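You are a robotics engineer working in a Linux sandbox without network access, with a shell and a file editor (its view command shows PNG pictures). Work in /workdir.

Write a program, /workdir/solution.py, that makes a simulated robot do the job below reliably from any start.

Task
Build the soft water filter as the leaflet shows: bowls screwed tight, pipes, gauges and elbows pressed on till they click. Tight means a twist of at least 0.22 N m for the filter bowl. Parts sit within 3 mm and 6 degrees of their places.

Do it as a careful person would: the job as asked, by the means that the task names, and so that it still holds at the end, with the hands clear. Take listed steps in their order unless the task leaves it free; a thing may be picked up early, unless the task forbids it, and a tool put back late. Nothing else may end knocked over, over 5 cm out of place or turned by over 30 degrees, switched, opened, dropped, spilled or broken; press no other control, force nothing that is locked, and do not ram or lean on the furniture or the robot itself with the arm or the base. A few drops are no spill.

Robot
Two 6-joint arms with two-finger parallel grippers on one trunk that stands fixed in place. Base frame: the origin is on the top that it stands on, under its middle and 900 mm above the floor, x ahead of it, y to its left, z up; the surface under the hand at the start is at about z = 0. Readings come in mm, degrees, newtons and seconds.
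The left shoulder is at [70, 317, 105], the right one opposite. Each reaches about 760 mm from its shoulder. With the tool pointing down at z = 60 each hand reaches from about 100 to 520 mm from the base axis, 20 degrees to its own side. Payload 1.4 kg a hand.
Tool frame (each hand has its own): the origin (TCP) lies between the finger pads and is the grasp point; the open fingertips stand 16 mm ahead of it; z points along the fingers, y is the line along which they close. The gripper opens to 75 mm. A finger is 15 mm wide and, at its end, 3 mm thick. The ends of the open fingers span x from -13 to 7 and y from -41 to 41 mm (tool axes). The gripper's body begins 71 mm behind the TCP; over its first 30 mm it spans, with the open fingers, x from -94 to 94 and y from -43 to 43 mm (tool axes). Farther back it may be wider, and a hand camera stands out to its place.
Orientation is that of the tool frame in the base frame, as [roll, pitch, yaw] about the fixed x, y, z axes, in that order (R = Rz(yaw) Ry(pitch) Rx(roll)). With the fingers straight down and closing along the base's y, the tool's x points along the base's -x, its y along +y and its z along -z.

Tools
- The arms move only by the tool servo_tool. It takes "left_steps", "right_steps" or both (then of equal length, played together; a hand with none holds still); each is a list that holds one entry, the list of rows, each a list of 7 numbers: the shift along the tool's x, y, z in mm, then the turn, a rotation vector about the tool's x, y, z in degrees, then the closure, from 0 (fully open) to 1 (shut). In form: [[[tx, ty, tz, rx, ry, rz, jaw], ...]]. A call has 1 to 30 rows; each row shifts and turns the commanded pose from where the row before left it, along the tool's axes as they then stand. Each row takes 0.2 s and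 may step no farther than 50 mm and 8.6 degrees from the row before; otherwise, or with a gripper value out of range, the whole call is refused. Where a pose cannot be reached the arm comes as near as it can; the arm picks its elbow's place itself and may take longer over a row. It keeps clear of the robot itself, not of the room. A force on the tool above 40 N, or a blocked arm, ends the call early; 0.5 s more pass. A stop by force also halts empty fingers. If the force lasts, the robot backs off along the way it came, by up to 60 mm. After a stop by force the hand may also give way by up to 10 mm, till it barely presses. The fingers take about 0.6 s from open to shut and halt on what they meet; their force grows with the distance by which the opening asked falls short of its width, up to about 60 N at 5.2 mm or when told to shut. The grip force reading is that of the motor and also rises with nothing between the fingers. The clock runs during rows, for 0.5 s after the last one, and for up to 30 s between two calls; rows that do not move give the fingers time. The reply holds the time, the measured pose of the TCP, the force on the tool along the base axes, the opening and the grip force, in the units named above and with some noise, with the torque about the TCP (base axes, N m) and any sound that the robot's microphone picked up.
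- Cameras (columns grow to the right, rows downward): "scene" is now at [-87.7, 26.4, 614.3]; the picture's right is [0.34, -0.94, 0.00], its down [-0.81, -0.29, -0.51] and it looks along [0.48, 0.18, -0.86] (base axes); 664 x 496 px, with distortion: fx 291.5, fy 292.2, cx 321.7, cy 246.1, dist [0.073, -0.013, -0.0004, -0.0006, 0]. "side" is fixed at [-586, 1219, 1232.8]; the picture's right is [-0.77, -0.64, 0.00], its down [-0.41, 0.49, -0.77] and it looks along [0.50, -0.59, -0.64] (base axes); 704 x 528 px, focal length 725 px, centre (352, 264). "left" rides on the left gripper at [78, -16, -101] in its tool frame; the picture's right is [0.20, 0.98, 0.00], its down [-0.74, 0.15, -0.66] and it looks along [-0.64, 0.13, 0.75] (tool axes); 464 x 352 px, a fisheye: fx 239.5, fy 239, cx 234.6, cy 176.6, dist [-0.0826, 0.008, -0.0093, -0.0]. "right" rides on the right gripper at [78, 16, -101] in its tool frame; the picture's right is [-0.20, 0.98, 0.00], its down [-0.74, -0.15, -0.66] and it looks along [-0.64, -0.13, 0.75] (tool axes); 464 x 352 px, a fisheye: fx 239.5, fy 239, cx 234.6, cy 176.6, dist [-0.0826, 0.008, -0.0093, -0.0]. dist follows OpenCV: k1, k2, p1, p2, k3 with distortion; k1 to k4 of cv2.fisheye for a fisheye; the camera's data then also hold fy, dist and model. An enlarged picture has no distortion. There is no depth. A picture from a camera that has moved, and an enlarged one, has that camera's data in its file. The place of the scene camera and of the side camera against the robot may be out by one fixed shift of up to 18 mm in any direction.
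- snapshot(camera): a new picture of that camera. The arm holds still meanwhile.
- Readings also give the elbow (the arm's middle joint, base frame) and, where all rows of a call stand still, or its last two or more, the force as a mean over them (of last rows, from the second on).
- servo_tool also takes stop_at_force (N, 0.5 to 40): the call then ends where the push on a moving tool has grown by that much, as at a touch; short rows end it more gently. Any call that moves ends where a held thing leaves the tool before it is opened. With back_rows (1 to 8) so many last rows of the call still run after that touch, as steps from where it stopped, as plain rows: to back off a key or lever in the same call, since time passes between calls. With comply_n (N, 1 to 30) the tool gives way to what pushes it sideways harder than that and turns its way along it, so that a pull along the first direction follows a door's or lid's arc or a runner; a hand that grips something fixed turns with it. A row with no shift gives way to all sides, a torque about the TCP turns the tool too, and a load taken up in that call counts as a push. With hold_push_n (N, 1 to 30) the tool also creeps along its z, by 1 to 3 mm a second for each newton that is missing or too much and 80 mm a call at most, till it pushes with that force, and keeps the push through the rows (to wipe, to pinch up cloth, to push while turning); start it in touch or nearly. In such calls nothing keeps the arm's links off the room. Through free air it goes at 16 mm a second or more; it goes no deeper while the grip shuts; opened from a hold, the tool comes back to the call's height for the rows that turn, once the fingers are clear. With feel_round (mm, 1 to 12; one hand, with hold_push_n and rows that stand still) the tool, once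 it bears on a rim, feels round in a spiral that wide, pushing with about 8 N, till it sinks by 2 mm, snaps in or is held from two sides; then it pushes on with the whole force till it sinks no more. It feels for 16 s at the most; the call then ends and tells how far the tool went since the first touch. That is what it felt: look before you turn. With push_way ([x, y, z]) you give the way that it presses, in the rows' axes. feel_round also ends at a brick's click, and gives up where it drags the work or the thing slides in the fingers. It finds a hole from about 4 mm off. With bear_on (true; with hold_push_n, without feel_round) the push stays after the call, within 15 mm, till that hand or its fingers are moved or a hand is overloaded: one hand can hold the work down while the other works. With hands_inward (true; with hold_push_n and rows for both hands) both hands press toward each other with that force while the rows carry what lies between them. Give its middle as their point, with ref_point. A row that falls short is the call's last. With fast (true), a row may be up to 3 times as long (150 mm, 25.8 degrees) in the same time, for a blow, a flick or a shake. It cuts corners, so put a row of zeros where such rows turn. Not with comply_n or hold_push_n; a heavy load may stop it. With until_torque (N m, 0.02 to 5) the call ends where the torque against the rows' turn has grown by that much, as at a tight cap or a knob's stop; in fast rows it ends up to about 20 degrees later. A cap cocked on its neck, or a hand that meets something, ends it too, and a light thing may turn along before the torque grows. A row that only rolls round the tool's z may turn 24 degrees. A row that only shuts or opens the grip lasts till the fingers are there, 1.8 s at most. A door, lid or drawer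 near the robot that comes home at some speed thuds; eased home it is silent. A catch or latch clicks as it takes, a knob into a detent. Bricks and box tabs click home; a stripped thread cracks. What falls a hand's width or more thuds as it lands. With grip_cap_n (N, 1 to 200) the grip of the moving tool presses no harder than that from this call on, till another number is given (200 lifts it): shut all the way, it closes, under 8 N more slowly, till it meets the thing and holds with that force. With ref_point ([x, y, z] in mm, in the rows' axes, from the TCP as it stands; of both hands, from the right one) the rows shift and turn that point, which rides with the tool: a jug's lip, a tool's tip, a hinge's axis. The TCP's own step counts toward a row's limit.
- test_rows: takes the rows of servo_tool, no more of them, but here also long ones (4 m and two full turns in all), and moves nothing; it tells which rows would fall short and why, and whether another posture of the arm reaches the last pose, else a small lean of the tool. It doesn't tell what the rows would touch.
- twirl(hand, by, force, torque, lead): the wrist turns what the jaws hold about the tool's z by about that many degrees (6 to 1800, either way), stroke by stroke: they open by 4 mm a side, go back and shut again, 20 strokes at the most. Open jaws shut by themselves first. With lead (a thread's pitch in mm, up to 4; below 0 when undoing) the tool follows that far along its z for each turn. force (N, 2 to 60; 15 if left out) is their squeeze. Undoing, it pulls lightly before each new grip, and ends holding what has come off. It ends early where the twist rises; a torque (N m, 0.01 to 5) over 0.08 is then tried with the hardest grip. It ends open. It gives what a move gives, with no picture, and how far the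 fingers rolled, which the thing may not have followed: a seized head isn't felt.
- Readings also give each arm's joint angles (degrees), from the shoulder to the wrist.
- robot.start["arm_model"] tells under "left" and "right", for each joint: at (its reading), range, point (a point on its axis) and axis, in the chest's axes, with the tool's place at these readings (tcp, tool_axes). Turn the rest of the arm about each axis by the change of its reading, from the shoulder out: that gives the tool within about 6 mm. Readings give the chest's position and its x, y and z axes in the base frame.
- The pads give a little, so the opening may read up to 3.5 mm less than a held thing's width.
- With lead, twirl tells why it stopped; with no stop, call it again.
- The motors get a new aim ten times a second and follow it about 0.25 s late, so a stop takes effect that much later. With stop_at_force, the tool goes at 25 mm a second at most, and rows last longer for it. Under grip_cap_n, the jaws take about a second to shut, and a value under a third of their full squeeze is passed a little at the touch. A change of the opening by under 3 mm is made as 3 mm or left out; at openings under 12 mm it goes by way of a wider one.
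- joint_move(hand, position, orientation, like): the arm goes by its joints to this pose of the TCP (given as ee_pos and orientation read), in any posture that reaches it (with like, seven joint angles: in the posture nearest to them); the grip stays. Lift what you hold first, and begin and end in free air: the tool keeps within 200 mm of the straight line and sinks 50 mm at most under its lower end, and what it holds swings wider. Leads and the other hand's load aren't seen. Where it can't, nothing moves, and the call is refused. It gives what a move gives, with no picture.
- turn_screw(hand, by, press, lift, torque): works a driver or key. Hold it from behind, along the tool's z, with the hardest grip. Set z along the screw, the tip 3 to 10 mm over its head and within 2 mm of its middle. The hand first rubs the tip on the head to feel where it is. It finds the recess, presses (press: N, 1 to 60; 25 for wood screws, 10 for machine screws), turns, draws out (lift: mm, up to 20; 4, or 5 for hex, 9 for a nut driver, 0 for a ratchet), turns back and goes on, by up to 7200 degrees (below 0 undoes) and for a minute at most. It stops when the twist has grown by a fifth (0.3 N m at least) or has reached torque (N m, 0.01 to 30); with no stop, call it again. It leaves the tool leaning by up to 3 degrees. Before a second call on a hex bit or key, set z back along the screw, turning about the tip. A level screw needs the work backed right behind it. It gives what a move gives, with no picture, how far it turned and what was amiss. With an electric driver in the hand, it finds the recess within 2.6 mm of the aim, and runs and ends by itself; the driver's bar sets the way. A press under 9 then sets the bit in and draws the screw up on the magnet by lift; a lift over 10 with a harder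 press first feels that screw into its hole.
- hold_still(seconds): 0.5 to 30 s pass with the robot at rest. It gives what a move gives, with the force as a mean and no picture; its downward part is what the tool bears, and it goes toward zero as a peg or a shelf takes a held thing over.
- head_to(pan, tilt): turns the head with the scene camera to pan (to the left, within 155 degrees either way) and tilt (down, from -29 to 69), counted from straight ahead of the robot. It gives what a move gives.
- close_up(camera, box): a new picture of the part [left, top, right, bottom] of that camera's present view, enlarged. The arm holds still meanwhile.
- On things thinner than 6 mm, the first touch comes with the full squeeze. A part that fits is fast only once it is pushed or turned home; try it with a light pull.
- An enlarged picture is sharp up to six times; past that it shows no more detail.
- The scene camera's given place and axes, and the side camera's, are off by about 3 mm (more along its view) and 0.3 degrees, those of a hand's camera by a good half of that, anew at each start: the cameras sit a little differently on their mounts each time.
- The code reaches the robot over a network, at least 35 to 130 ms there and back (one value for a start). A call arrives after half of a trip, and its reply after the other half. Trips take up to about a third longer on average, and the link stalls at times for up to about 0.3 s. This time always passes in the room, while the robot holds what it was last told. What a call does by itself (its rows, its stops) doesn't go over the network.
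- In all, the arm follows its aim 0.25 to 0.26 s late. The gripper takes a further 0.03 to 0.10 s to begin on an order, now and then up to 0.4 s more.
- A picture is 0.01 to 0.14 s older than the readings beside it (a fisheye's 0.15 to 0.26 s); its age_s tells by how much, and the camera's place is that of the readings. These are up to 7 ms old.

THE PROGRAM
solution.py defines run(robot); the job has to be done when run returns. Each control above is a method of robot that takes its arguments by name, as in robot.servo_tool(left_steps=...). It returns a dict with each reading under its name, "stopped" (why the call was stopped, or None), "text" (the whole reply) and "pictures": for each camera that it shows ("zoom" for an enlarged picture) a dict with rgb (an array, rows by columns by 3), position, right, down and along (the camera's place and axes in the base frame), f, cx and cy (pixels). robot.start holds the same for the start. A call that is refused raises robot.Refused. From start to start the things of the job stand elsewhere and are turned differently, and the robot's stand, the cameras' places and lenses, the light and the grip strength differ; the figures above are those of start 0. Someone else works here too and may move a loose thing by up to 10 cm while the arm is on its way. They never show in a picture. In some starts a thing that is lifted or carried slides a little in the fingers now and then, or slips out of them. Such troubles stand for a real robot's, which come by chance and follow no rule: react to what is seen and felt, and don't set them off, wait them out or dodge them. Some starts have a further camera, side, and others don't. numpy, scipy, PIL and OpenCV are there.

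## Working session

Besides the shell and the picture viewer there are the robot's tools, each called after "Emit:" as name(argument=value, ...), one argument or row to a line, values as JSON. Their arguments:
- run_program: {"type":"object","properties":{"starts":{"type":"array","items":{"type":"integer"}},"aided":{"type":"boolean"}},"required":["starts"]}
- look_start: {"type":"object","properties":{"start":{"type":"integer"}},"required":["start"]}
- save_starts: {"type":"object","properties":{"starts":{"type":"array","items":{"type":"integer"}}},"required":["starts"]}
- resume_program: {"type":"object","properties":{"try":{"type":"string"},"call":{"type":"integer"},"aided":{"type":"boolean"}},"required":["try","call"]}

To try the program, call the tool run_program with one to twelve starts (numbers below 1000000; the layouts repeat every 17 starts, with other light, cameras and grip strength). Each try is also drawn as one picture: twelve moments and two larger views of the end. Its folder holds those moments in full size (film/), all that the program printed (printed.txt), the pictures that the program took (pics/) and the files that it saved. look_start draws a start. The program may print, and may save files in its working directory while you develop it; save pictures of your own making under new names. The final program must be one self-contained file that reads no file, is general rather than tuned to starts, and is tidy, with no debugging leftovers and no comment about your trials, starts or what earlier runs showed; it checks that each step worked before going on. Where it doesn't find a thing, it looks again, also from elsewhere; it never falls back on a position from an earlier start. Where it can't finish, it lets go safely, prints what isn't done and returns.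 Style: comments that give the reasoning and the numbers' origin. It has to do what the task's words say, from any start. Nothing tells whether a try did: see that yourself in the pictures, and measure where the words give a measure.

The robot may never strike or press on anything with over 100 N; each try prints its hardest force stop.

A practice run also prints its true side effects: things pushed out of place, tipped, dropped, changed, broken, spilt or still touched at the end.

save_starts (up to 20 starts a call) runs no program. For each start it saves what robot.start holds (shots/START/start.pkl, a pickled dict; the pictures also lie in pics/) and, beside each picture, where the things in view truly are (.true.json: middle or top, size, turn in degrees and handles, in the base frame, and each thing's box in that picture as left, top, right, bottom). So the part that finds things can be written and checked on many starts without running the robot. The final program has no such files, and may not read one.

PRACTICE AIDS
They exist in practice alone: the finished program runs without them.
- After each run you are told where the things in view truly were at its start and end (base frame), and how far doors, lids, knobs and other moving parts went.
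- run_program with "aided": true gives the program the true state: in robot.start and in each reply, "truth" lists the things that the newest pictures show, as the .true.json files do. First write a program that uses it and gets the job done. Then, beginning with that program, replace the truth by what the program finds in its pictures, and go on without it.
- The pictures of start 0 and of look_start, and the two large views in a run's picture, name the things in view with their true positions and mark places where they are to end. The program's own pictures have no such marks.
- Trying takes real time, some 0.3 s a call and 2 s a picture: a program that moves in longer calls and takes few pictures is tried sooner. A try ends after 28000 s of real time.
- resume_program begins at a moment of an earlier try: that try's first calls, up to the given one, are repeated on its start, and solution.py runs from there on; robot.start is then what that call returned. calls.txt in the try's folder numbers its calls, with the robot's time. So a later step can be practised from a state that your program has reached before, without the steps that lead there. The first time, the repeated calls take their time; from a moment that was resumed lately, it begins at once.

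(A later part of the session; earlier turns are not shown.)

```bash
cd /workdir/dev/src; cat e_bench.py f_plan.py
```

```text
# ---------------------------------------------------------------------------
# The bench: what is where
# ---------------------------------------------------------------------------

class Seat:
    """A part's place on the block; `entry` is the height at which its mouth meets its guide."""

    def __init__(self, name, kind, place, entry, spin=0):
        self.name, self.kind, self.entry = name, kind, entry
        self.local = pose(place, turn(spin * UP))
        # Push fits take 6 to 30 N; rings, cartridges and bowls only have to be set down.
        self.force = 0 if kind in ("ring", "bowl") or kind.endswith("cartridge") else 32
        self.part = self.plan = None
        self.fast = False  # whether the part has clicked home or is screwed tight
        self.done, self.twists, self.tries, self.cost = False, [], 0, 0.0
        self.period = SHAPES[kind].period  # the part may be turned by any multiple of this

    def letting_go(self, grip):
        """The part's pose in the seat's frame when the fingers open."""
        return grip.over


class Spot(Seat):
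    """A free place on the board, where a part can be put aside, turned in any way."""

    def __init__(self, kind, local, cost):
        super().__init__("free spot", kind, (0, 0, 0), 0)
        self.local, self.cost, self.force, self.period = local, cost, 0, 0

    def letting_go(self, grip):
        return pose(max(0, 1 - grip.tip) * UP)  # fingers that pass a ring must not meet the board


THREAD = 7.7  # a bowl that is set on its neck stands this far over its seat


def leaflet():
    """The seats in the leaflet's order. Tall parts go on from the far end, past no neighbours."""
    stages = list(zip(("sediment", "carbon", "resin"), BLOCK.NECKS))
    nipples, stud = BLOCK.NIPPLES, BLOCK.NIPPLE_HEIGHT
    bowl_entry = SHAPES["resin cartridge"].height
    return ([Seat(f"{name} sealing ring", "ring", neck, 7) for name, neck in stages]
            + [Seat(f"{name} cartridge", f"{name} cartridge", neck, BLOCK.SPIGOT_HEIGHT)
               for name, neck in stages[::-1]]
            + [Seat(f"{name} bowl", "bowl", neck + 5 * UP, bowl_entry - 5) for name, neck in stages[::-1]]
            + [Seat("first link pipe", "link pipe", (nipples[2] + nipples[3]) / 2, stud),
               Seat("second link pipe", "link pipe", (nipples[4] + nipples[5]) / 2, stud),
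               Seat("inlet gauge", "gauge", nipples[1], stud),
               Seat("outlet gauge", "gauge", nipples[6], stud),
               Seat("inlet elbow", "inlet elbow", nipples[0], stud),
               Seat("outlet elbow", "outlet elbow", nipples[7], stud, spin=180)])


class Part:
    """A part as it was last seen. Of one that rests on the board, height and tilt are known."""

    def __init__(self, kind, frame):
        self.kind, self.shape, self.frame, self.resting = kind, SHAPES[kind], frame, True

    @property
    def top(self):
        return apply(self.frame, self.shape.corners)[:, 2].max()

    @property
    def middle(self):
        return apply(self.frame, self.shape.middle)


class Bench:
    """The block, the parts found so far and the two arms. Its frame is the scene camera's, made level."""

    def __init__(self, robot):
        self.robot, self.seats, self.parts, self.racks = robot, leaflet(), [], []
        self.arms = [Arm(robot, side) for side in ("left", "right")]
        self.block = self.scene = self.area = self.kit = None
        self.block_astray = False
        self.scene_error, self.scene_balance = np.eye(4), np.ones(3)

    @property
    def board(self):
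        return self.block[2, 3] - BLOCK.THICKNESS

    def place_of(self, seat):
        return self.block @ seat.local

    def loose(self, kind=None):
        """The parts that are neither held nor on their seats."""
        busy = [seat.part for seat in self.seats] + [arm.part for arm in self.arms]
        return [part for part in self.parts if part not in busy and kind in (None, part.kind)]

    def missing(self, kind):
        return sum(seat.kind == kind for seat in self.seats) - sum(part.kind == kind for part in self.parts)

    def forget(self, part):
        self.parts.remove(part)
        for seat in self.seats:
            if seat.part is part:
                seat.part, seat.fast, seat.done = None, False, False

    def mark_area(self):
        """The outline of the kit, under which the board is sure to lie, and that with the arms' feet."""
        points = [apply(self.block, BLOCK.slab.points)]
        points += [apply(part.frame, part.shape.corners) for part in self.parts]
        feet = [arm.base + 150 * circle(8) for arm in self.arms]
        self.kit, self.area = (ConvexHull(np.vstack(group)[:, :2]).equations for group in (points, points + feet))

    def spots(self, part, seat):
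        """Where a part could stand meanwhile: roomy places that are handy for the seat's nearer arm."""
        base = min((arm.base for arm in self.arms), key=lambda base: np.linalg.norm(base - self.place_of(seat)[:3, 3]))
        things = [apply(self.block, BLOCK.skin)] + [apply(rack, RACK) for rack in self.racks]
        things = np.vstack(things + [apply(other.frame, other.shape.skin) for other in self.parts if other is not part])
        spots = []
        for x, y in itertools.product(range(-120, 150, 30), range(-450, 451, 30)):
            local = pose((x, y, -BLOCK.THICKNESS))
            place = (self.block @ local)[:2, 3]
            if BLOCK.slab.distance(local[:3, 3] + 5 * UP) > 0 and outside(self.kit, place) < -30:
                room = np.linalg.norm(things[:, :2] - place, axis=1).min()
                if room > 45:  # a bowl, with 15 mm to spare
                    cost = ((np.linalg.norm(place - base[:2]) - 320) / 80) ** 2 + (max(0, 80 - room) / 25) ** 2
                    spots.append(Spot(part.kind, local, cost))
        return sorted(spots, key=lambda spot: spot.cost)

    def bodies(self, without=None):
        """All that may hide a thing, as (pose, solids) pairs."""
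        result = [] if without is BLOCK else [(self.block, BLOCK.solids)]
        for arm in self.arms:
            result += finger_solids(arm.tool, arm.width)
            if arm.part:
                arm.part.frame = arm.tool @ arm.held
        return result + [(part.frame, part.shape.solids) for part in self.parts
                         if part is not without and part.shape.opaque]

    # ----- the scene camera

    def scene_view(self, points=None, border=0.0):
        picture = take_picture(self.robot, "scene", self.scene, points, border)
        view = View(picture, self.scene_error @ camera_pose(picture), self.scene_balance)
        if points is None:
            self.scene = view
        return view

    def find_block(self):
        """Seeks the block all over the scene picture. Gives its pose, or None."""
        view = self.scene_view()
        # Its top lies about 40 mm over the surface that the robot stands on.
        rests = [pose(40 * UP, turn(angle * UP)) for angle in range(-90, 90, 6)]
        spots = Ground(view, (50, -650), (750, 800), cell=5).spots(BLOCK, rests, 300)[:6]
        fits = [Fit([view], BLOCK, spun(spot, flip), spread(10, 8, 0.3, 3))
                for spot in spots for flip in (0, 180)]
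        best = max(fits, key=lambda fit: fit.support * fit.seen, default=None)
        if best is None or best.support < 0.65:
            return None
        near = self.scene_view(apply(best.frame, BLOCK.slab.points), 15)
        fit = Fit([near], BLOCK, best.frame, spread(3, 4, 0.3, 1))
        self.scene_balance = self.scene_balance * white_balance(near, fit.frame, [])
        return fit.frame if fit.support > 0.6 else None

    def anchor(self, seen):
        """Fixes the bench's frame: the block is level, whatever tilt the scene camera gave it.

        If the block is later found elsewhere, what sits on it goes along.
        """
        block = pose(seen[:3, 3], turn(heading(seen[:3, 0]) * UP))
        if self.block is None:
            self.block, self.scene_error = block, block @ inverse(seen)
        elif np.abs(difference(block, self.block)[[0, 1, 5]] * (1, 1, 3)).max() > 3:
            block[2, 3] = self.block[2, 3]
            for seat in self.seats:
                if seat.part:
                    seat.part.frame = block @ inverse(self.block) @ seat.part.frame
            for arm in self.arms:
                arm.covariance[Arm.BASE, Arm.BASE] += spread(3, 0, 0, 0.3)
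            self.block = block
        self.block_astray = False

    # ----- the hand cameras

    def sight_block(self, arm, view=None):
        """Corrects the arm by a picture of the block. Tells whether enough of it showed."""
        view = view or arm.views([arm.picture()])[0]
        doubt = arm.doubt(self.block[:3, 3]) + spread(0.5, 0.5, 0.1, 0.2)
        for widening in (1, 2, 4, 8):
            fit = Fit([view], BLOCK, self.block, widening * doubt, self.bodies(BLOCK))
            trace("  block", arm.side, lever(arm.tool[:3, 3] - self.block[:3, 3]) @ difference(fit.frame, self.block), fit)
            if fit.support > 0.75 and fit.count > 20 * widening:
                arm.learn(fit, self.block)
                return True
            if fit.seen < 0.15:
                return False
        self.block_astray = True
        raise Trouble("the block is not where it was")

    def close_view(self, arm, part, border=8.0):
        return arm.views([arm.picture(apply(part.frame, part.shape.corners), border)])[0]

    # ----- finding parts

    def rests(self, kind):
        """The ways in which a part may rest, with its middle over the origin."""
        shape = SHAPES[kind]
        spins = range(0, shape.period or 1, 20)
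        heights = (0, RACK_HEIGHT) if kind == "ring" else (0,)
        return [spun(pose((self.board + height) * UP, self.block[:3, :3]), spin)
                for height in heights for spin in spins]

    def detect(self, views, kinds=SHAPES):
        """Adds the missing parts of these kinds that the views show, the clearest first."""
        low, high = self.block[:2, 3] - (240, 620), self.block[:2, 3] + (260, 620)
        found = []
        for view in views:
            ground, bodies = Ground(view, low, high), self.bodies()
            for kind in filter(self.missing, kinds):
                shape = SHAPES[kind]
                spots = [spot for spot in ground.spots(shape, self.rests(kind), 3 * shape.radius)
                         if not self.taken(Part(kind, spot)) and self.grounded(Part(kind, spot), view)]
                for spot in spots[:self.missing(kind) + 2]:
                    fit = Fit([view], shape, spot, spread(3, 3 if kind == "ring" else 1, 0.7, 10), bodies)
                    found.append((fit.quality * min(1, fit.seen / 0.8) ** 0.5, Part(kind, fit.frame)))
                    trace("  try", kind, fit.frame[:3, 3], fit, level=2)
        for quality, part in sorted(found, key=lambda item: -item[0]):
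            if quality > 0.5 and self.missing(part.kind) and not self.taken(part):
                self.parts.append(part)
                trace("  found", part.kind, part.frame[:3, 3], round(quality, 2))

    def grounded(self, part, view):
        """Whether the board shows round a supposed part, as it doesn't round a picture on the leaflet."""
        points = (part.shape.radius + 6) * circle(24) + (*part.middle[:2], self.board)
        points = points[view.shows(points)]
        return len(points) > 6 and likeness(sample(view.image, view.project(points)[None]), "board").mean() > 0.3

    def taken(self, part):
        """Whether a supposed part would overlap the block or a known part."""
        core = apply(part.frame, part.shape.core)
        for frame, solids in [(self.block, [BLOCK.slab])] + [(p.frame, p.shape.solids) for p in self.parts]:
            local = apply(inverse(frame), np.vstack([core, core.mean(0)]))
            if min(solid.distance(local).min() for solid in solids) < -1:
                return True
        return False

    def scan_scene(self, kinds=SHAPES):
        """Looks over the bench in three overlapping close-ups."""
        known = list(self.parts)
        self.detect([self.scene_view(self.block[:3, 3] + box((-150, 170), (y - 200, y + 200), (-30, 30)).points)
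                     for y in (330, 0, -330)], kinds)
        for part in self.parts:
            if part.kind == "ring" and part not in known:
                self.find_rack(part)

    def find_rack(self, ring):
        """Tells from a close-up whether a ring lies on a rack, and which way the pale bars run."""
        view = self.scene_view(apply(ring.frame, ring.shape.corners), 12)
        seen = Fit([view], ring.shape, ring.frame, spread(3, 3, 0.5, 0.01), self.bodies(ring)).frame[:3, 3]
        tops = seen + np.einsum("r,aj->arj", (-31.5, -20.5, 20.5, 31.5), circle(120)[:60])
        pale = np.log(sample(view.image, view.project(tops)).min(-1) + 8)
        # A bar is 8 mm wide: 15 to 21 degrees to either side of it the dark board shows.
        stands_out = sum(np.roll(pale.mean(1), k) - np.roll(pale.mean(1), 6 * np.sign(k) + k) for k in (-1, 1)) / 2
        height = RACK_HEIGHT if stands_out.max() > 0.15 else 0
        ray = seen - view.frame[:3, 3]
        ring.frame = pose(seen + ray * (self.board + height - seen[2]) / ray[2])
        trace("  rack", seen, ring.frame[:3, 3], 3 * stands_out.argmax(), stands_out.max(), np.sort(stands_out)[-12])
        if height:
            self.racks.append(spun(raised(ring.frame, -height), 3 * stands_out.argmax()))


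def outside(outline, points):
    """How far points lie beyond a convex outline that is given as half-planes."""
    return (points[..., :2] @ outline[:, :2].T + outline[:, 2]).max()


def white_balance(view, block, bodies):
    """The gains that make the block's top a neutral grey."""
    points = apply(block, BLOCK.core)
    points = points[view.shows(points) & ~hidden(view.frame[:3, 3], points, bodies)]
    if len(points) < 6:
        return np.ones(3)
    white = np.median(sample(view.image, view.project(points)[None])[0], axis=0)
    return white.mean() / white


# ---------------------------------------------------------------------------
# Planning: which hand takes a part, how, and by which way
# ---------------------------------------------------------------------------

class Grip:
    """One way to hold a part. frame: the tool's pose in the part's frame."""

    def __init__(self, tip, reach, yaw, pitch, width, offset=0.0, cost=0.0):
        """tip: how high over the part's mouth the fingers end; offset: along the part's y.

        The part's axis passes through the middle of the pads at `reach` over the fingers' end.
        """
        # Leaning makes the front corner, at x = 7 and z = 16, the lowest point of a finger.
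        sine, cosine = abs(np.sin(pitch * RAD)), np.cos(pitch * RAD)
        behind = min(5.5, 1.3 * reach / (sine + cosine))
        pad = 7 - behind, 0, 16 - (reach - behind * sine) / cosine
        self.frame = hand_pose(offset * Y_AXIS + (tip + reach) * UP, yaw, pitch) @ inverse(pose(pad))
        self.held = inverse(self.frame)  # the part's pose in the tool's frame
        self.tip, self.pitch, self.width, self.force, self.sink = tip, pitch, width, 200, 0.0
        self.over = np.eye(4)  # the part's pose in its seat's frame when it is let go
        # At 12 degrees of lean a downward push runs through the soft wrist's axis.
        self.cost = cost + ((pitch - 12) / 25) ** 2

    def fits(self, width):
        """Whether the fingers hold the part; the pads give by up to 3.5 mm."""
        return max(1.0, self.width - 6) < width < self.width + 2.5


def ring_grip(side, pitch, tip):
    """The ring squashes at a touch, so it is pinched by its wall.

    The inner finger then cannot pass the neck's rim. Instead the ring is tipped till its far
    side hooks behind the neck, and falls the rest of the way.
    """
    wall = side * 26.75
    grip = Grip(tip, 2.5 - tip, 0, pitch, 5, wall, cost=4 * (tip > 0))
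    grip.force, grip.sink = 15, 1.5 * (tip > 0)
    grip.over = pose((0, wall, BLOCK.NECK_HEIGHT + 2 - tip), turn(side * 11 * X_AXIS)) @ pose(-wall * Y_AXIS)
    return grip


# Nearly upright, so that the hand can go far round the bowl.
SCREW_GRIP = Grip(70, 8, 0, 6, 56.5)


def grips(kind):
    pitches = (0, 8, 15, 22, 30, 38, 45)
    if kind == "ring":
        # On its rack the fingers can pass the ring; on the board they cannot.
        return [ring_grip(side, pitch, tip) for side in (1, -1) for pitch in pitches for tip in (-2.5, 0.3)]
    if kind == "bowl":
        return [Grip(68, 8, 0, pitch, 56.5) for pitch in pitches]
    if kind == "gauge":
        return [Grip(20, 7, 0, pitch, 34) for pitch in pitches]
    if kind == "link pipe":
        return [Grip(11, 8, 0, pitch, 50) for pitch in pitches]
    if kind.endswith("elbow"):  # across the body, or from the body to the spout's end
        return [Grip(13, 8, yaw, pitch, *size) for pitch in pitches
                for yaw, size in ((90, (18,)), (270, (18,)), (0, (33, 7.5, 0.5)), (180, (33, 7.5, 0.5)))]
    return [Grip(48, 8, 0, pitch, 37) for pitch in pitches]


class Option:
    """A pose of a hand, with its joint readings and its cost."""

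    def __init__(self, tool, joints, cost):
        self.tool, self.joints, self.cost = tool, joints, cost


class Plan:
    """Which arm takes which part, with which grip and poses, to which seat."""

    def __init__(self, arm, part, grip, pick, seat, place):
        self.arm, self.part, self.grip, self.pick, self.seat, self.place = arm, part, grip, pick, seat, place
        self.cost, self.tries = grip.cost + pick.cost + seat.cost + place.cost, 0
        if part.kind == "gauge":  # carried without a turn, its dial still reads from the front
            self.cost += 3 * (abs(difference(place.tool, pick.tool)[5]) > 5)


class Space:
    """What one arm has to keep clear of, as things stand."""

    FAR = 30.0  # gaps beyond this all count the same

    def __init__(self, bench, arm, without=None):
        self.bench, self.arm = bench, arm
        clouds = [apply(bench.block, BLOCK.skin)] + [apply(rack, RACK) for rack in bench.racks]
        clouds += [apply(part.frame, part.shape.skin) for part in bench.parts if part not in (without, arm.part)]
        for other in bench.arms:
            if other is not arm and other.parked:
                clouds += [apply(frame, solid.points) for frame, solids in hand_solids(other.tool, other.opening)
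                           for solid in solids]
        self.cloud, self.into_block = np.vstack(clouds), inverse(bench.block)

    def gap(self, bodies):
        """The least distance from any of the (pose, solids) pairs to the things on the bench."""
        gap = self.FAR
        for frame, solids in bodies:
            local = (self.cloud - frame[:3, 3]) @ frame[:3, :3]
            for solid in solids:
                corners = apply(frame, solid.points)
                gap = min(gap, corners[:, 2].min() - self.bench.board,
                          BLOCK.slab.distance(apply(self.into_block, corners)).min())
                near = ((local > solid.points.min(0) - gap) & (local < solid.points.max(0) + gap)).all(1)
                if near.any():
                    gap = min(gap, solid.distance(local[near]).min())
        return gap

    def gap_at(self, joints):
        """The gap of the hand and of what it holds."""
        arm, tool = self.arm, self.arm.tool_at(joints)
        bodies = hand_solids(tool, max(arm.opening, arm.width))
        return self.gap(bodies + [(tool @ arm.held, arm.part.shape.solids)] if arm.part else bodies)

    def overhang(self, bodies):
        """How far the hand sticks out past the kit, where other things may stand unmeasured."""
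        corners = np.vstack([apply(frame, solid.points) for frame, solids in bodies for solid in solids])
        return max(0, outside(self.bench.area, corners))

    def option(self, tool, openings, lift, force=0.0, point=None):
        """Rates a pose of the hand that is reached from `lift` mm above; None if it is ruled out."""
        arm = self.arm
        outward = tool[:3, 3] - arm.base
        # The wrist rolls 118 degrees either way, and the arm is 760 mm long.
        if np.linalg.norm(outward[:2]) > 680 or unit(outward[:2]) @ (tool[1, 1], -tool[0, 1]) < -0.6:
            return None
        hand = hand_solids(tool, openings[0])
        gap = self.gap(hand + hand_solids(tool, openings[1])[:2])
        joints = arm.solve(tool) if gap > 0 else None
        above = None if joints is None else arm.solve(raised(tool, lift), joints)
        if above is None:
            return None
        aims = [joints, above] + ([joints + arm.stretch(joints, force, point)] if force else [])
        room, foot = min(map(arm.room, aims)), min(map(arm.foot_gap, aims))
        if room < 0.5 or foot < 2:
            return None
        cost = sum((weight * max(0, 1 - margin / ample)) ** 2
                   for margin, ample, weight in ((gap, 12, 2), (room, 11, 1.6), (foot, 20, 2)))
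        cost += (self.overhang(hand) / 25) ** 2 + (joints[5] / 110) ** 2 + 2 * (self.gap([(tool, [SIGHT])]) < 0)
        cost += (max(0, 50 - above[2]) / 15) ** 2  # a nearly straight arm creeps and steers badly
        return Option(tool, joints, cost)

    def options(self, frame, period, relative, *needs):
        """The usable poses of the hand relative to a part, turned in any way that looks the same."""
        options = [self.option(spun(frame, spin) @ relative, *needs) for spin in range(0, 360, period or 15)]
        return list(filter(None, options))

    def picks(self, part, grip):
        return self.options(part.frame, part.shape.period, grip.frame, (grip.width + 14, grip.width), 12)

    def places(self, seat, grip, held):
        """The poses of the hand at which a part, held like that, is on a seat."""
        return self.options(self.bench.place_of(seat), seat.period, seat.letting_go(grip) @ inverse(held),
                            (grip.width + 10, grip.width), max(12, seat.entry + 4), seat.force, held[:3, 3])

    def leg(self, start, end):
        """A way between two postures: the wrist turns evenly while the tool goes straight, or round the foot."""
        arm = self.arm
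        first, last = arm.chain(start)[0][:3, 3], arm.chain(end)[0][:3, 3]
        count = int(max(np.linalg.norm(last - first) / 15, np.abs(end - start).max() / 6)) + 1
        path = []
        for share in np.arange(1, count + 1) / count:
            joints, place = start + share * (end - start), first + share * (last - first)
            wanted = min(15, arm.foot_gap(start) + 50 * share, arm.foot_gap(end) + 50 * (1 - share))
            for number in range(6):
                if number > 1:
                    place += unit((place - arm.base) * (1, 1, 0)) * max(0, wanted - arm.foot_gap(joints))
                tool, pivots, axes = arm.chain(joints)
                slope = arm.jacobian(tool[:3, 3], pivots, axes)[:3, :3]
                joints[:3] += np.linalg.solve(slope.T @ slope + 0.05 * np.eye(3), slope.T @ (place - tool[:3, 3]))
            path.append(joints.clip(arm.limits[:, 0] + 0.5, arm.limits[:, 1] - 0.5))
        return path

    def route(self, end):
        """Up, across and down to a posture, no higher than it takes to pass everything well."""
        arm = self.arm
        clearance = 25 if arm.part else 15  # a part may slide down between the fingers
        ends = [(joints, arm.tool_at(joints)) for joints in (arm.joints, end)]
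        needed = min(clearance, self.gap_at(arm.joints) - 1, self.gap_at(end) - 1)
        best, best_gap = None, -np.inf
        for top in max(tool[2, 3] for _, tool in ends) + np.arange(0, 200, 15):
            first, second = [arm.nearest(raised(tool, top - tool[2, 3]), joints, 0.2, 1.5) for joints, tool in ends]
            across = self.leg(first, second)
            path = self.leg(arm.joints, first) + across + self.leg(second, end)
            gap = min(map(self.gap_at, across)) - clearance
            if gap >= 0 or gap > best_gap:
                gap = min(gap, min(map(self.gap_at, path)) - needed)
            if gap > best_gap:
                best, best_gap = path, gap
            if gap >= 0:
                break
        trace("  route top", top, "gap", best_gap, "needed", needed, level=1 if best_gap < 0 else 2)
        return best
```

```bash
cd /workdir/dev/src; sed -n 1,300p g_steps.py
```

```text
# ---------------------------------------------------------------------------
# The work
# ---------------------------------------------------------------------------

class Builder:
    HOVER = 14.0  # the fingertips stay this far over things until they are seen close up
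    ATTEMPTS = 10  # for each seat

    def __init__(self, robot):
        self.robot, self.bench = robot, Bench(robot)

    # ----- getting about

    def travel(self, arm, goal):
        """Takes the hand to a pose (or as near as it gets), with the other hand out of the way."""
        for other in self.bench.arms:
            if other is not arm:
                self.park(other)
        arm.parked = False
        self.go(arm, arm.nearest(goal, None, 0.3, 1.5))

    def go(self, arm, joints):
        arm.follow(Space(self.bench, arm).route(joints), speed=30, pause=3, free=True)

    def park(self, arm):
        """Folds the arm high over its own foot, turned a little outward."""
        if not arm.parked:
            yaw = 35 * np.sign(arm.base[1])
            joints = arm.nearest(hand_pose(arm.base + turn(yaw * UP) @ (220, 0, 200), yaw, 12), None, 0.3, 3)
            if self.bench.block is None:
                arm.move(raised(arm.tool, max(0, 200 - arm.tool[2, 3])))
                arm.follow([joints])
            else:
                self.go(arm, joints)
            arm.parked = True

    def look_from(self, arm, point, height, swing=0, pitch=15):
        """Puts the hand over a point, swung from the heading in which the arm points."""
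        self.travel(arm, hand_pose((*point[:2], self.bench.board + height), heading(point - arm.base) + swing, pitch))

    def over(self, tool, part, gap=HOVER):
        """The tool's pose raised till the fingertips, 16 mm ahead, are a gap over the part."""
        top = part.top
        if any(seat.part is part for seat in self.bench.seats):  # a ring lies lower than the spigot
            top = max(top, self.bench.block[2, 3] + BLOCK.SPIGOT_HEIGHT)
        return raised(tool, top + gap + 16 - tool[2, 3])

    # ----- taking stock

    def locate_block(self):
        bench = self.bench
        pan, down = self.robot.start["head pan, tilt"]
        for head in (None, (pan + 25, down), (pan - 25, down), (pan - 55, down), (pan, down - 15)):
            if head:
                self.robot.head_to(pan=head[0], tilt=head[1])
            seen = bench.find_block()
            if seen is not None:
                return bench.anchor(seen)
        raise Trouble("the filter block is not to be seen")

    def calibrate(self, arm):
        """Learns the camera's place from the fingertips, and the arm's errors from the block."""
        bench, good = self.bench, 0
        nearer = unit((arm.base - bench.block[:3, 3]) * (1, 1, 0))
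        far = np.linalg.norm((arm.base - bench.block[:3, 3])[:2])
        point = bench.block[:3, 3] + nearer * max(20, far - 400)
        for height, swing, pitch in ((170, 0, 20), (140, 35, 12), (130, -35, 12), (130, 0, 35), (150, 0, 25)):
            self.look_from(arm, point, height, swing, pitch)
            picture = arm.picture()
            if not good:
                arm.find_mount()
                arm.balance = white_balance(View(picture, arm.tool @ arm.mount), bench.block, bench.bodies(BLOCK))
            try:
                good += bench.sight_block(arm, arm.views([picture])[0])
            except Trouble:
                continue
            if good == 4:
                break
        bench.block_astray = False
        if good < 2:
            raise Trouble(f"the {arm.side} hand's camera does not find the block")

    def search(self, kinds):
        """Looks for missing parts: from the head, and then with the hands from all over the bench."""
        bench = self.bench
        for arm in bench.arms:
            self.park(arm)
        bench.scan_scene(kinds)
        for swing in (0, 40, -40):
            for y in (330, -330, 120, -120):
                if not any(map(bench.missing, kinds)):
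                    return
                point = bench.block[:3, 3] + (-70, y, 0)
                arm = min(bench.arms, key=lambda arm: np.linalg.norm(arm.base - point))
                self.look_from(arm, point, 170, swing, 10)
                bench.detect(arm.views([arm.picture()]), kinds)

    def prepare(self):
        bench = self.bench
        for arm in bench.arms:
            self.park(arm)
        self.locate_block()
        bench.scan_scene()
        for arm in bench.arms[::-1]:
            self.calibrate(arm)
        if any(map(bench.missing, SHAPES)):
            self.search(SHAPES)
        bench.mark_area()

    # ----- picking

    def plan(self, parts, seats, choices):
        """The cheapest way to take one of the parts to one of the seats with one of the grips, or None."""
        bench, plans = self.bench, []
        for arm in bench.arms:
            spaces = {part: Space(bench, arm, part) for part in parts}
            for grip, (part, space) in itertools.product(choices, spaces.items()):
                picks = space.picks(part, grip)
                for seat in seats if picks else ():
                    places = space.places(seat, grip, grip.held)
                    plans += [Plan(arm, part, grip, pick, seat, place) for pick in picks for place in places]
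        return min(plans, key=lambda plan: plan.cost, default=None)

    def inspect(self, arm, part, shift):
        """Measures a loose part from close by. One that rests on the board also corrects the arm."""
        bench, shape, expected = self.bench, part.shape, part.frame
        spin = 8 if shape.period else 0.01
        leeway = spread(shift, 0.8, 0.5, spin) if part.resting else spread(shift, shift, 3, spin)
        view, bodies = bench.close_view(arm, part, 8 + 2 * shift), bench.bodies(part)
        doubt = arm.doubt(expected[:3, 3])
        fit = Fit([view], shape, expected, leeway + doubt, bodies)
        if fit.support < 0.9:  # it may be turned or shifted further than was thought
            wide = leeway + spread(6, 0, 0, spin)
            guesses = [spun(expected, angle) for angle in range(0, shape.period or 1, 30)]
            other = best_fit(view, shape, guesses, wide + doubt, bodies)
            trace("  other?", difference(other.frame, expected), other, fit.support)
            if other.support > fit.support + 0.08:
                fit, leeway, expected = other, wide, nudged(expected, difference(other.frame, expected) * (0, 0, 0, 0, 0, 1))
        trace("  inspect", part.kind, difference(fit.frame, part.frame), fit.frame[:3, 3], fit)
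        if fit.quality < 0.4:
            bench.forget(part)
            raise Trouble(f"the {part.kind} is not where it was")
        seen, before = inverse(arm.tool) @ fit.frame, part.frame
        arm.learn(fit, expected, leeway)
        part.frame = level(arm.tool @ seen) if part.resting else arm.tool @ seen
        if np.abs(difference(part.frame, before) / (12, 12, 12, 15, 15, 20)).max() > 1:
            raise Trouble(f"the {part.kind} lies otherwise than planned for")

    def pick(self, plan):
        bench, arm, part, grip = self.bench, plan.arm, plan.part, plan.grip
        trace("SEAT", plan.seat.name, arm.side, part.frame[:3, 3], "pitch", grip.pitch, "yaw", heading(plan.pick.tool[:3, 1]) - 90, heading(plan.place.tool[:3, 1]) - 90, "cost", grip.cost, plan.pick.cost, plan.place.cost)
        plan.seat.plan, part.frame = plan, plan.pick.tool @ grip.held
        self.travel(arm, self.over(plan.pick.tool, part))
        arm.set_fingers(grip.width + 16)
        bench.sight_block(arm)
        self.inspect(arm, part, 4)
        arm.settle(self.over(part.frame @ grip.frame, part, 2), 2)
        self.inspect(arm, part, 1.5)
        arm.settle(raised(part.frame @ grip.frame, grip.sink), 1)
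        if grip.sink:
            arm.move(raised(part.frame @ grip.frame, -grip.sink), 5)
        self.grasp(arm, grip)
        arm.part, arm.grip, arm.held = part, grip, inverse(arm.tool) @ part.frame
        self.see_held(arm)
        arm.move(raised(arm.tool, 20))

    def grasp(self, arm, grip):
        arm.set_fingers(0, grip.force)
        trace("  gripped", arm.width, arm.reading[arm.side + "_grasp_force"])
        if not grip.fits(arm.width):
            raise Trouble("the fingers have missed")

    def see_held(self, arm):
        """Measures how the part sits in the fingers.

        A small swivel hardly shows, so the part is taken to sit as it did, unless the
        picture clearly tells that it has slid.
        """
        part = arm.part
        part.frame = arm.tool @ arm.held
        view = self.bench.close_view(arm, part, 16)
        bodies = finger_solids(arm.tool, arm.width + 1) + [(self.bench.block, BLOCK.solids)]
        guess = arm.tool @ arm.held
        fit = Fit([view], part.shape, guess, arm.slack(1.2, 4 if part.kind == "ring" else 0.6), bodies)
        if fit.support < 0.9:
            slid = best_fit(view, part.shape, [raised(guess, -drop) for drop in (0, 8, 16, 24)], arm.slack(4, 8), bodies)
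            trace("  slid?", part.kind, difference(slid.frame, guess), slid, fit.support)
            fit = slid if slid.support > fit.support + 0.08 else fit
        trace("  held", part.kind, difference(fit.frame, guess), (inverse(arm.tool) @ fit.frame)[:3, 3], fit)
        if fit.support < 0.5:
            raise Trouble(f"the {part.kind} does not show in the fingers")
        arm.held = inverse(arm.tool) @ fit.frame

    def release(self, arm):
        if arm.part:
            arm.part.frame = arm.tool @ arm.held
        arm.part = arm.held = None
        arm.set_fingers(arm.width + 13)

    # ----- setting on

    def seated_tool(self, seat):
        """The pose of the hand, turned about as planned, at which what it holds is on the seat."""
        plan = seat.plan
        tools = [spun(self.bench.place_of(seat), spin) @ seat.letting_go(plan.grip) @ inverse(plan.arm.held)
                 for spin in range(0, 360, seat.period or 1)]
        return max(tools, key=lambda tool: np.trace(tool[:3, :3].T @ plan.place.tool[:3, :3]))

    def carry(self, seat):
        """Takes the held part to where it hangs well over its seat."""
        arm = seat.plan.arm
        self.travel(arm, raised(self.seated_tool(seat), seat.entry + 22))
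        if not arm.grip.fits(arm.width):
            raise Trouble(f"the {seat.kind} has slipped out")

    def aim(self, seat, height):
        """Brings the held part to a height over its seat, looking till it is there."""
        arm = seat.plan.arm
        for looks in range(4):
            self.see_held(arm)
            self.bench.sight_block(arm)
            goal = self.seated_tool(seat)
            offset = (arm.tool @ arm.held - raised(goal, height) @ arm.held)[:3, 3]
            trace("  offset", offset)
            if np.linalg.norm(offset[:2]) < 0.7 + 0.25 * looks and abs(offset[2]) < 3:
                break
            arm.settle(raised(goal, height))
        return goal

    def lower(self, seat, entry, end):
        """Lowers the held part past the entry of a guide. Where it bears on the rim, tries beside."""
        arm = seat.plan.arm
        # The chamfers catch from about 1.5 mm off.
        for beside in np.vstack([np.zeros((2, 3)), 1.5 * circle(4), 2.8 * circle(8)]):
            goal = self.aim(seat, entry + 3)
            aside = nudged(goal, np.r_[beside, 0, 0, 0])
            if beside.any():
                arm.settle(raised(aside, entry + 2))
            # Aiming 7 mm too low presses with 5 N, under which the hand sinks by 2 mm.
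            arm.move(raised(aside, entry - 7), 5)
            height = (arm.tool - goal)[2, 3]
            trace("  entered", entry, height, arm.reading[arm.side + "_force"])
            if height < entry - 4:
                arm.move(raised(goal, end), 8)
                height = (arm.tool - goal)[2, 3]
                trace("  lowered", end, (arm.tool @ arm.held - goal @ arm.held)[:3, 3], arm.reading[arm.side + "_force"])
                if height < end + 4:
                    return goal
            arm.settle(raised(goal, entry + 3), 2)
        raise Trouble(f"the {seat.kind} does not go on")

    def hook(self, seat):
        """Lowers the ring's far side just beyond the neck and draws it back against the neck.

        The side that is held is then clear of the rim, and falls when the fingers open.
        """
        arm = seat.plan.arm
        goal = self.aim(seat, seat.entry + 3)
        beyond = np.r_[unit((goal @ arm.held - goal)[:3, 3] * (1, 1, 0)), 0, 0, 0]
        arm.settle(nudged(goal, 1.5 * beyond), 1, 3)
        trace("  hooked", (arm.tool @ arm.held - goal @ arm.held)[:3, 3], beyond[:2])
        arm.move(nudged(goal, -2.5 * beyond), 3)
        trace("  drawn", (arm.tool @ arm.held - goal @ arm.held)[:3, 3])

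    def set_on(self, seat):
        """Carries the held part to its seat, sets it on and makes it fast as far as one grip does."""
        arm = seat.plan.arm
        self.carry(seat)
        if seat.kind == "ring":
            self.hook(seat)
        elif seat.kind == "bowl":
            self.lower(seat, seat.entry, THREAD + 3)
            goal = self.aim(seat, THREAD + 3)
        else:
            goal = self.lower(seat, seat.entry, 0)
        seat.part, arm.part = arm.part, None
        seat.part.frame = self.bench.place_of(seat)
        if seat.kind == "bowl":
            seat.part.frame = raised(seat.part.frame, THREAD)
            arm.move(raised(goal, THREAD - 1), 5, 2)
            self.stroke(seat, raised(goal, THREAD - 1))
        elif seat.force:
            self.press(seat, goal)
        self.release(arm)
        arm.move(self.over(arm.tool, seat.part))

    def set_down(self, spot):
        """Carries the held part to a free spot and stands it there."""
        arm, part = spot.plan.arm, spot.plan.arm.part
        self.carry(spot)
        self.see_held(arm)
        self.bench.sight_block(arm)
        goal = self.seated_tool(spot)
        arm.settle(raised(goal, 5), 2)
        arm.move(raised(goal, -2), 4)
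        self.release(arm)
        part.frame, part.resting = level(part.frame), True
        part.frame[2, 3] = self.bench.board
        arm.move(self.over(arm.tool, part))
```

```bash
cd /workdir/dev/src; sed -n 301,600p g_steps.py; cat ../wrap.py ../b.sh ../e8.py
```

```text
    def replan(self, arm, seats):
        """A plan that takes the held part, as it now sits in the fingers, to the first seat that can be reached."""
        space = Space(self.bench, arm)
        for seat in seats:
            places = space.places(seat, arm.grip, arm.held)
            if places:
                place = min(places, key=lambda place: place.cost)
                seat.plan = Plan(arm, arm.part, arm.grip, place, seat, place)
                return seat.plan
        return None

    def put_aside(self, arm, seat):
        plan = self.replan(arm, self.bench.spots(arm.part, seat))
        if not plan:
            raise Trouble(f"there is no room to put the {arm.part.kind} down")
        self.set_down(plan.seat)

    def bring_near(self, part, seat):
        """Moves a part that no hand can take straight to its seat to a spot from which one can."""
        spots = self.bench.spots(part, seat)
        for first in range(0, len(spots), 6):
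            plan = self.plan([part], spots[first:first + 6], grips(part.kind))
            if plan:
                self.pick(plan)
                return self.set_down(plan.seat)
        raise Trouble(f"no hand can take the {part.kind}")

    def fetch(self, seat):
        """Ends with a part for the seat in a hand, and with a plan for taking it there."""
        bench = self.bench
        for arm in bench.arms:
            if arm.part:
                if seat.tries % 3 and self.replan(arm, [seat]):
                    return
                self.put_aside(arm, seat)
        if any(map(bench.missing, SHAPES)):
            self.search(SHAPES)
        parts = bench.loose(seat.kind)
        # A part that went astray may lie on the seat itself, so no other one goes there meanwhile.
        if not parts or seat.plan and bench.missing(seat.kind):
            raise Trouble(f"a {seat.kind} is not to be seen")
        parts = [part for part in parts if not part.resting] or parts
        plan = self.plan(parts, [seat], grips(seat.kind))
        if not plan:
            self.bring_near(min(parts, key=lambda part: np.linalg.norm(part.middle - bench.block[:3, 3])), seat)
            return self.fetch(seat)
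        self.pick(plan)

    # ----- making fast

    def press(self, seat, goal):
        """Pushes harder step by step till the part clicks."""
        arm = seat.plan.arm
        clicks = arm.clicks
        for force in range(8, seat.force + 1, 4):
            arm.move(goal, 5, force)
            trace("  pressed", force, (arm.tool @ arm.held - goal @ arm.held)[:3, 3], arm.reading[arm.side + "_force"], arm.width)
            seat.fast = arm.clicks > clicks
            if seat.fast:
                break
        arm.move(goal, 5)

    def press_again(self, seat):
        """Takes the best grip there is on a part that has righted itself on its nipples, and presses."""
        bench, part = self.bench, seat.part
        spaces = {arm: Space(bench, arm, part) for arm in bench.arms}
        seat.plan = plan = min([Plan(arm, part, grip, place, seat, place)
                                for arm, grip in itertools.product(bench.arms, grips(seat.kind))
                                for place in spaces[arm].places(seat, grip, grip.held)],
                               key=lambda plan: plan.cost, default=seat.plan)
        arm, tool = plan.arm, plan.place.tool
        self.travel(arm, self.over(tool, part))
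        arm.set_fingers(plan.grip.width + 12)
        bench.sight_block(arm)
        arm.settle(raised(tool, 2), 1)
        self.grasp(arm, plan.grip)
        arm.held = plan.grip.held
        self.press(seat, tool)
        self.release(arm)
        arm.move(self.over(arm.tool, part))
        return arm

    def circling(self, seat, tool):
        """The poses, 5 degrees apart, through which the hand can go clockwise round the seat."""
        arm, axis, tools = seat.plan.arm, self.bench.place_of(seat), []
        space = Space(self.bench, arm, seat.part)
        for angle in range(5, 161, 5):
            turned = spun(axis, -angle) @ inverse(axis) @ tool
            if not space.option(turned, (SCREW_GRIP.width + 13, SCREW_GRIP.width), 5):
                break
            tools.append(turned)
        return tools

    def stroke(self, seat, start):
        """Turns the gripped bowl on, pressing lightly, till the wrist's way ends or it is tight.

        Once the bowl meets the ring, the twist grows by 0.012 N m a degree. The reading includes
        the wrist's friction, so 0.33 N m are asked beyond what it reads while the bowl runs free.
        """
        arm, tools = seat.plan.arm, self.circling(seat, start)
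        while tools and not seat.fast:
            free = np.median([0.08] + seat.twists)
            count = 1 if arm.twist > free + 0.08 else 3
            path = [arm.joints]
            for tool in tools[:count]:
                path.append(arm.nearest(tool, path[-1]))
            arm.follow(path[1:], 25, arm.stretch(path[-1], 3, arm.held[:3, 3]), pause=1)
            tools = tools[count:]
            if seat.part.frame[2, 3] > self.bench.place_of(seat)[2, 3] + 2.5:
                seat.twists.append(arm.twist)
            seat.fast = arm.twist > free + 0.33
            trace("  twist", len(tools), arm.twist, free, (arm.tool - start)[2, 3], arm.width, level=1 if arm.twist > free + 0.08 else 2)
        arm.move(arm.tool, 5)

    def screw(self, seat):
        """Takes a new grip on the bowl, as far anticlockwise as pays, and turns it on."""
        arm, axis = seat.plan.arm, self.bench.place_of(seat)
        upright = pose((*axis[:2, 3], seat.part.frame[2, 3]), turn(heading(axis[:3, 3] - arm.base) * UP))
        starts = [spun(upright, angle) @ SCREW_GRIP.frame for angle in (80, 60, 40, 20)]
        start = max(starts, key=lambda tool: len(self.circling(seat, tool)))
        arm.set_fingers(SCREW_GRIP.width + 14)
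        if arm.tool[2, 3] < start[2, 3] + 10:  # still round the bowl
            path = [arm.joints]
            for tool in self.circling(seat, raised(start, 2))[::-1]:
                if difference(tool, arm.tool)[5] > 0:
                    path.append(arm.nearest(tool, path[-1]))
            arm.follow(path, 35, pause=0)
        else:
            self.travel(arm, self.over(start, seat.part))
        arm.settle(start, 1)
        self.grasp(arm, SCREW_GRIP)
        arm.held = SCREW_GRIP.held
        self.stroke(seat, start)
        self.release(arm)

    def flatten(self, seat):
        """A ring that hangs askew has its high side on the neck's rim, and a gap at its low side.

        The shut fingers push the low side in, which frees the high side, and then press that down.
        """
        bench, ring = self.bench, seat.part
        place = bench.place_of(seat)[:3, 3]
        frame = pose(place, turn((heading(ring.frame[:3, 2]) - 90) * UP))  # y points to the low side
        start = 39 + np.linalg.norm((ring.frame[:3, 3] - place)[:2])
        # (y, height) of the fingertips, which together are 6 mm thick; the ring's radius is 29.
        stations = [(start, 36), (start, 2.5), (28.5, 2.5), (35, 2.5), (35, 36), (-27, 36), (-27, 22), (-27, 6), (-29, 36)]
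        ways = []
        for arm, yaw, pitch in itertools.product(bench.arms, (0, 180), (0, 8, 15, 22, 30)):
            space = Space(bench, arm, ring)
            tools = [frame @ Grip(height, 2, yaw, pitch, 0, y).frame for y, height in stations]
            options = [space.option(tools[number], (0, 0), 20) for number in (1, 6)]
            if all(options):
                ways.append((sum(option.cost for option in options), arm, tools))
        if not ways:
            raise Trouble("the ring cannot be pressed down")
        _, arm, tools = min(ways, key=lambda way: way[0])
        self.travel(arm, tools[0])
        arm.set_fingers(0, 15)
        bench.sight_block(arm)
        for number, tool in enumerate(tools):
            if number in (2, 7):  # in touch with the ring
                arm.move(tool, 4)
            else:
                arm.settle(tool, 1 if number in (1, 6) else 3)
            trace("  station", number, (arm.tool - tool)[:3, 3], arm.reading[arm.side + "_force"])
        return arm

    def review(self, seat, arm):
        """Measures the part on its seat. Gives its height over it; one that is off it is loose again."""
        bench, part = self.bench, seat.part
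        place, ring = bench.place_of(seat), seat.kind == "ring"
        # A ring may hang with one side on the rim, 16 degrees askew.
        guesses = [nudged(place, np.r_[0, 0, 7.7, 16 * axis]) for axis in circle(6)] if ring else [raised(place, 4)]
        needed = 0.8 if ring else 0.5
        for rise in (0, 30):
            if rise:
                arm.move(raised(arm.tool, rise))
            bench.sight_block(arm)
            view, bodies = bench.close_view(arm, part, 14), bench.bodies(part)
            fit = Fit([view], part.shape, place if ring else part.frame, spread(1, 1.5, 1.5, 3), bodies)
            if fit.support < needed + 0.15:
                askew = best_fit(view, part.shape, guesses, spread(4, 4, 6, 5), bodies)
                trace("  askew?", (askew.frame - place)[:3, 3], tilt(askew.frame), askew, fit.support)
                fit = askew if askew.support > fit.support + 0.05 else fit
            offset = (fit.frame - place)[:3, 3]
            trace("  review", offset, tilt(fit.frame), heading(fit.frame[:3, 0]) - heading(place[:3, 0]), fit)
            if fit.support > needed:
                break
        else:
            if seat.fast:
                return 0
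            bench.forget(part)
            raise Trouble(f"the {part.kind} does not show on its seat")
        part.frame = fit.frame
        if np.linalg.norm(offset[:2]) > (15 if ring else 3.5) and not seat.fast:
            seat.part, part.resting = None, False
            raise Trouble(f"the {part.kind} is beside its seat")
        return offset[2]

    def complete(self, seat):
        """Takes up the work on a seat from whatever state it is in."""
        if seat.part:
            self.travel(seat.plan.arm, self.over(seat.plan.place.tool, seat.part))
        else:
            self.fetch(seat)
            self.set_on(seat)
        arm = seat.plan.arm
        for rounds_left in range(16 if seat.kind == "bowl" else 3, -1, -1):
            height = self.review(seat, arm)
            seated = height < 2.2 and tilt(seat.part.frame) < 4.5
            if seat.kind == "bowl":
                seat.done = seat.fast = seat.fast and seated
            else:
                seat.done = seat.fast if seat.force else seated
            if seat.done:
                return arm.move(self.over(arm.tool, seat.part))
            if not rounds_left:
                break
            if seat.kind == "bowl":
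                self.screw(seat)
            elif seat.kind == "ring":
                arm = self.flatten(seat)
            elif seat.force:
                arm = self.press_again(seat)
            else:
                break
        seat.part.resting, seat.part = False, None
        raise Trouble(f"the {seat.name} does not sit as it should")

    # ----- the whole job

    def recover(self):
        """After trouble, a hand that has lost its part opens, and an empty one draws back."""
        bench = self.bench
        for arm in bench.arms:
            if arm.part:
                arm.set_fingers(0, arm.grip.force)
                if not arm.grip.fits(arm.width):
                    bench.forget(arm.part)
                    arm.part = None
            if not arm.parked:
                if not arm.part:
                    self.release(arm)
                arm.move(raised(arm.tool, 30))
        if bench.block_astray:
            for arm in bench.arms:
                self.park(arm)
            self.locate_block()

    def work_on(self, seat):
        for seat.tries in range(self.ATTEMPTS):
            try:
                if seat.tries:
                    self.recover()
                return self.complete(seat)
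            except Trouble as trouble:
                print(f"{seat.name}: {trouble}")

    def build(self):
        """Works through the leaflet. A step that fails ends the work, since the later ones build on it."""
        self.prepare()
        for seat in self.bench.seats:
            checkpoint(self, seat.name)
            self.work_on(seat)
            if not seat.done:
                self.recover()
                for arm in self.bench.arms:
                    if arm.part:
                        self.put_aside(arm, seat)
                break
        for arm in self.bench.arms:
            self.park(arm)


def run(robot):
    builder = Builder(robot)
    try:
        builder.build()
    except Trouble as trouble:
        print(trouble)
    undone = [seat.name for seat in builder.bench.seats if not seat.done]
    print("Not done: " + ", ".join(undone) if undone else "The filter is built.")

# ---- dev wrapper
import pickle, time, traceback
np.set_printoptions(precision=1,suppress=True,linewidth=220)
Fit.__str__=lambda f:'s%.2f c%.2f v%.2f q%.2f n%d'%(f.support,f.colour,f.seen,f.quality,f.count)
TR=[]; CUR=[None]; LEVEL=[1]
def trace(*a,level=1):
    R=CUR[0]; s=' '.join('%.1f'%x if isinstance(x,(float,np.floating)) and abs(x)>=1 else '%.2f'%x if isinstance(x,(float,np.floating)) else str(x) for x in a)
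    if R is None:
        if level<=LEVEL[0]: print(s)
        return
    TR.append(('%4d '%(len(R.log)-1))+('~' if level>1 else ' ')+s)
    for x in a:
        if isinstance(x,Fit): R.fits.append((len(R.log)-1,s,[(R.index.get(id(v.picture)),v.frame) for v in x.views],next((k for k,v in SHAPES.items() if v is x.shape),'block' if x.shape is BLOCK else 'tips'),x.frame,x.guess,x.prior,[(fr,next((k for k,v in ALLSOL().items() if v is so),'palm')) for fr,so in x.bodies]))
def ALLSOL(): return {**{k:v.solids for k,v in SHAPES.items()},'block':BLOCK.solids,'finger':FINGER_SOLIDS}
_init=Fit.__init__
def _finit(s,views,shape,guess,covariance,*a,**k): s.guess,s.prior=guess,covariance; _init(s,views,shape,guess,covariance,*a,**k)
Fit.__init__=_finit
class Logger:
    def __init__(s,robot): s._r=robot; s.start=robot.start; s.Refused=robot.Refused; s.log=[('start',{},robot.start,{})]; s.fits=[]; s.index={}; CUR[0]=s
    def __getattr__(s,name):
        def f(**k):
            r=getattr(s._r,name)(**k); s.log.append((name,k,r,{}))
            for c,p in r.get('pictures',{}).items(): s.index[id(p)]=(len(s.log)-1,c)
            extra=[l for l in r['text'].split('\n') if not l.startswith(('left_','right_','chest','head pan','clock','left joints','right joints')) and 'times; it has' not in l and l!='taken']
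            if extra or r.get('stopped'): trace('   !',name,r.get('stopped'),extra)
            return r
        return f
    def note(s,**k): s.log[-1][3].update(k)
    def save(s):
        for e in s.log:
            for p in e[2].get('pictures',{}).values():
                if 'rgb' in p: p['png']=cv2.imencode('.jpg',p.pop('rgb'),[cv2.IMWRITE_JPEG_QUALITY,97,cv2.IMWRITE_JPEG_SAMPLING_FACTOR,cv2.IMWRITE_JPEG_SAMPLING_FACTOR_444])[1]
        pickle.dump(s.log,open('log.pkl','wb')); pickle.dump(s.fits,open('fits.pkl','wb')); open('trace.txt','w').write('\n'.join(TR)+'\n')
_print=print
def print(*a):
    _print(*a)
    if CUR[0]: trace('#',*a)
_run=globals().get('run')
def run(robot):
    R=Logger(robot); t=time.process_time()
    try: (globals().get('main') or _run)(R)
    except Exception: traceback.print_exc(); trace(traceback.format_exc())
    _print('cpu %.0f'%(time.process_time()-t)); R.save()
import io
def _named(): return {**{'s_'+k:v for k,v in SHAPES.items()},'BLOCK':BLOCK}
def checkpoint(B,tag,*extra):
    R=CUR[0]; ids={id(v):k for k,v in _named().items()}; ids[id(R)]='robot'; ids[id(R.start)]='start'
    ids.update({id(v):'c_'+k for k,v in globals().items() if isinstance(v,type) and v.__module__==__name__})
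    class P(pickle.Pickler):
        def persistent_id(s,o): return ids.get(id(o)) or ('img' if isinstance(o,np.ndarray) and o.size>100000 and o.ndim==3 else None)
    n=len(R.log)-1+getattr(R,'_first',0) if '_first' in R.__dict__ else len(R.log)-1
    P(open('ck_%s.pkl'%tag.replace(' ','_'),'wb')).dump((n,B,*extra)); trace('  checkpoint',tag,n)
def restore(R,run,tag):
    import glob
    class U(pickle.Unpickler):
        def persistent_load(s,k): return R if k=='robot' else R.start if k=='start' else np.zeros((352,464,3),np.uint8) if k=='img' else globals()[k[2:]] if k[:2]=='c_' else _named()[k]
    o=U(open(glob.glob('/workdir/runs/%s/ck_%s.pkl'%(run,tag.replace(' ','_')))[0],'rb')).load(); R._first=o[0]; return o[1] if len(o)==2 else o[1:]
#!/bin/bash
cd /workdir/dev; cat src/*.py wrap.py $1 > ../solution.py; python3 -m py_compile ../solution.py
Builder.ATTEMPTS=4
```

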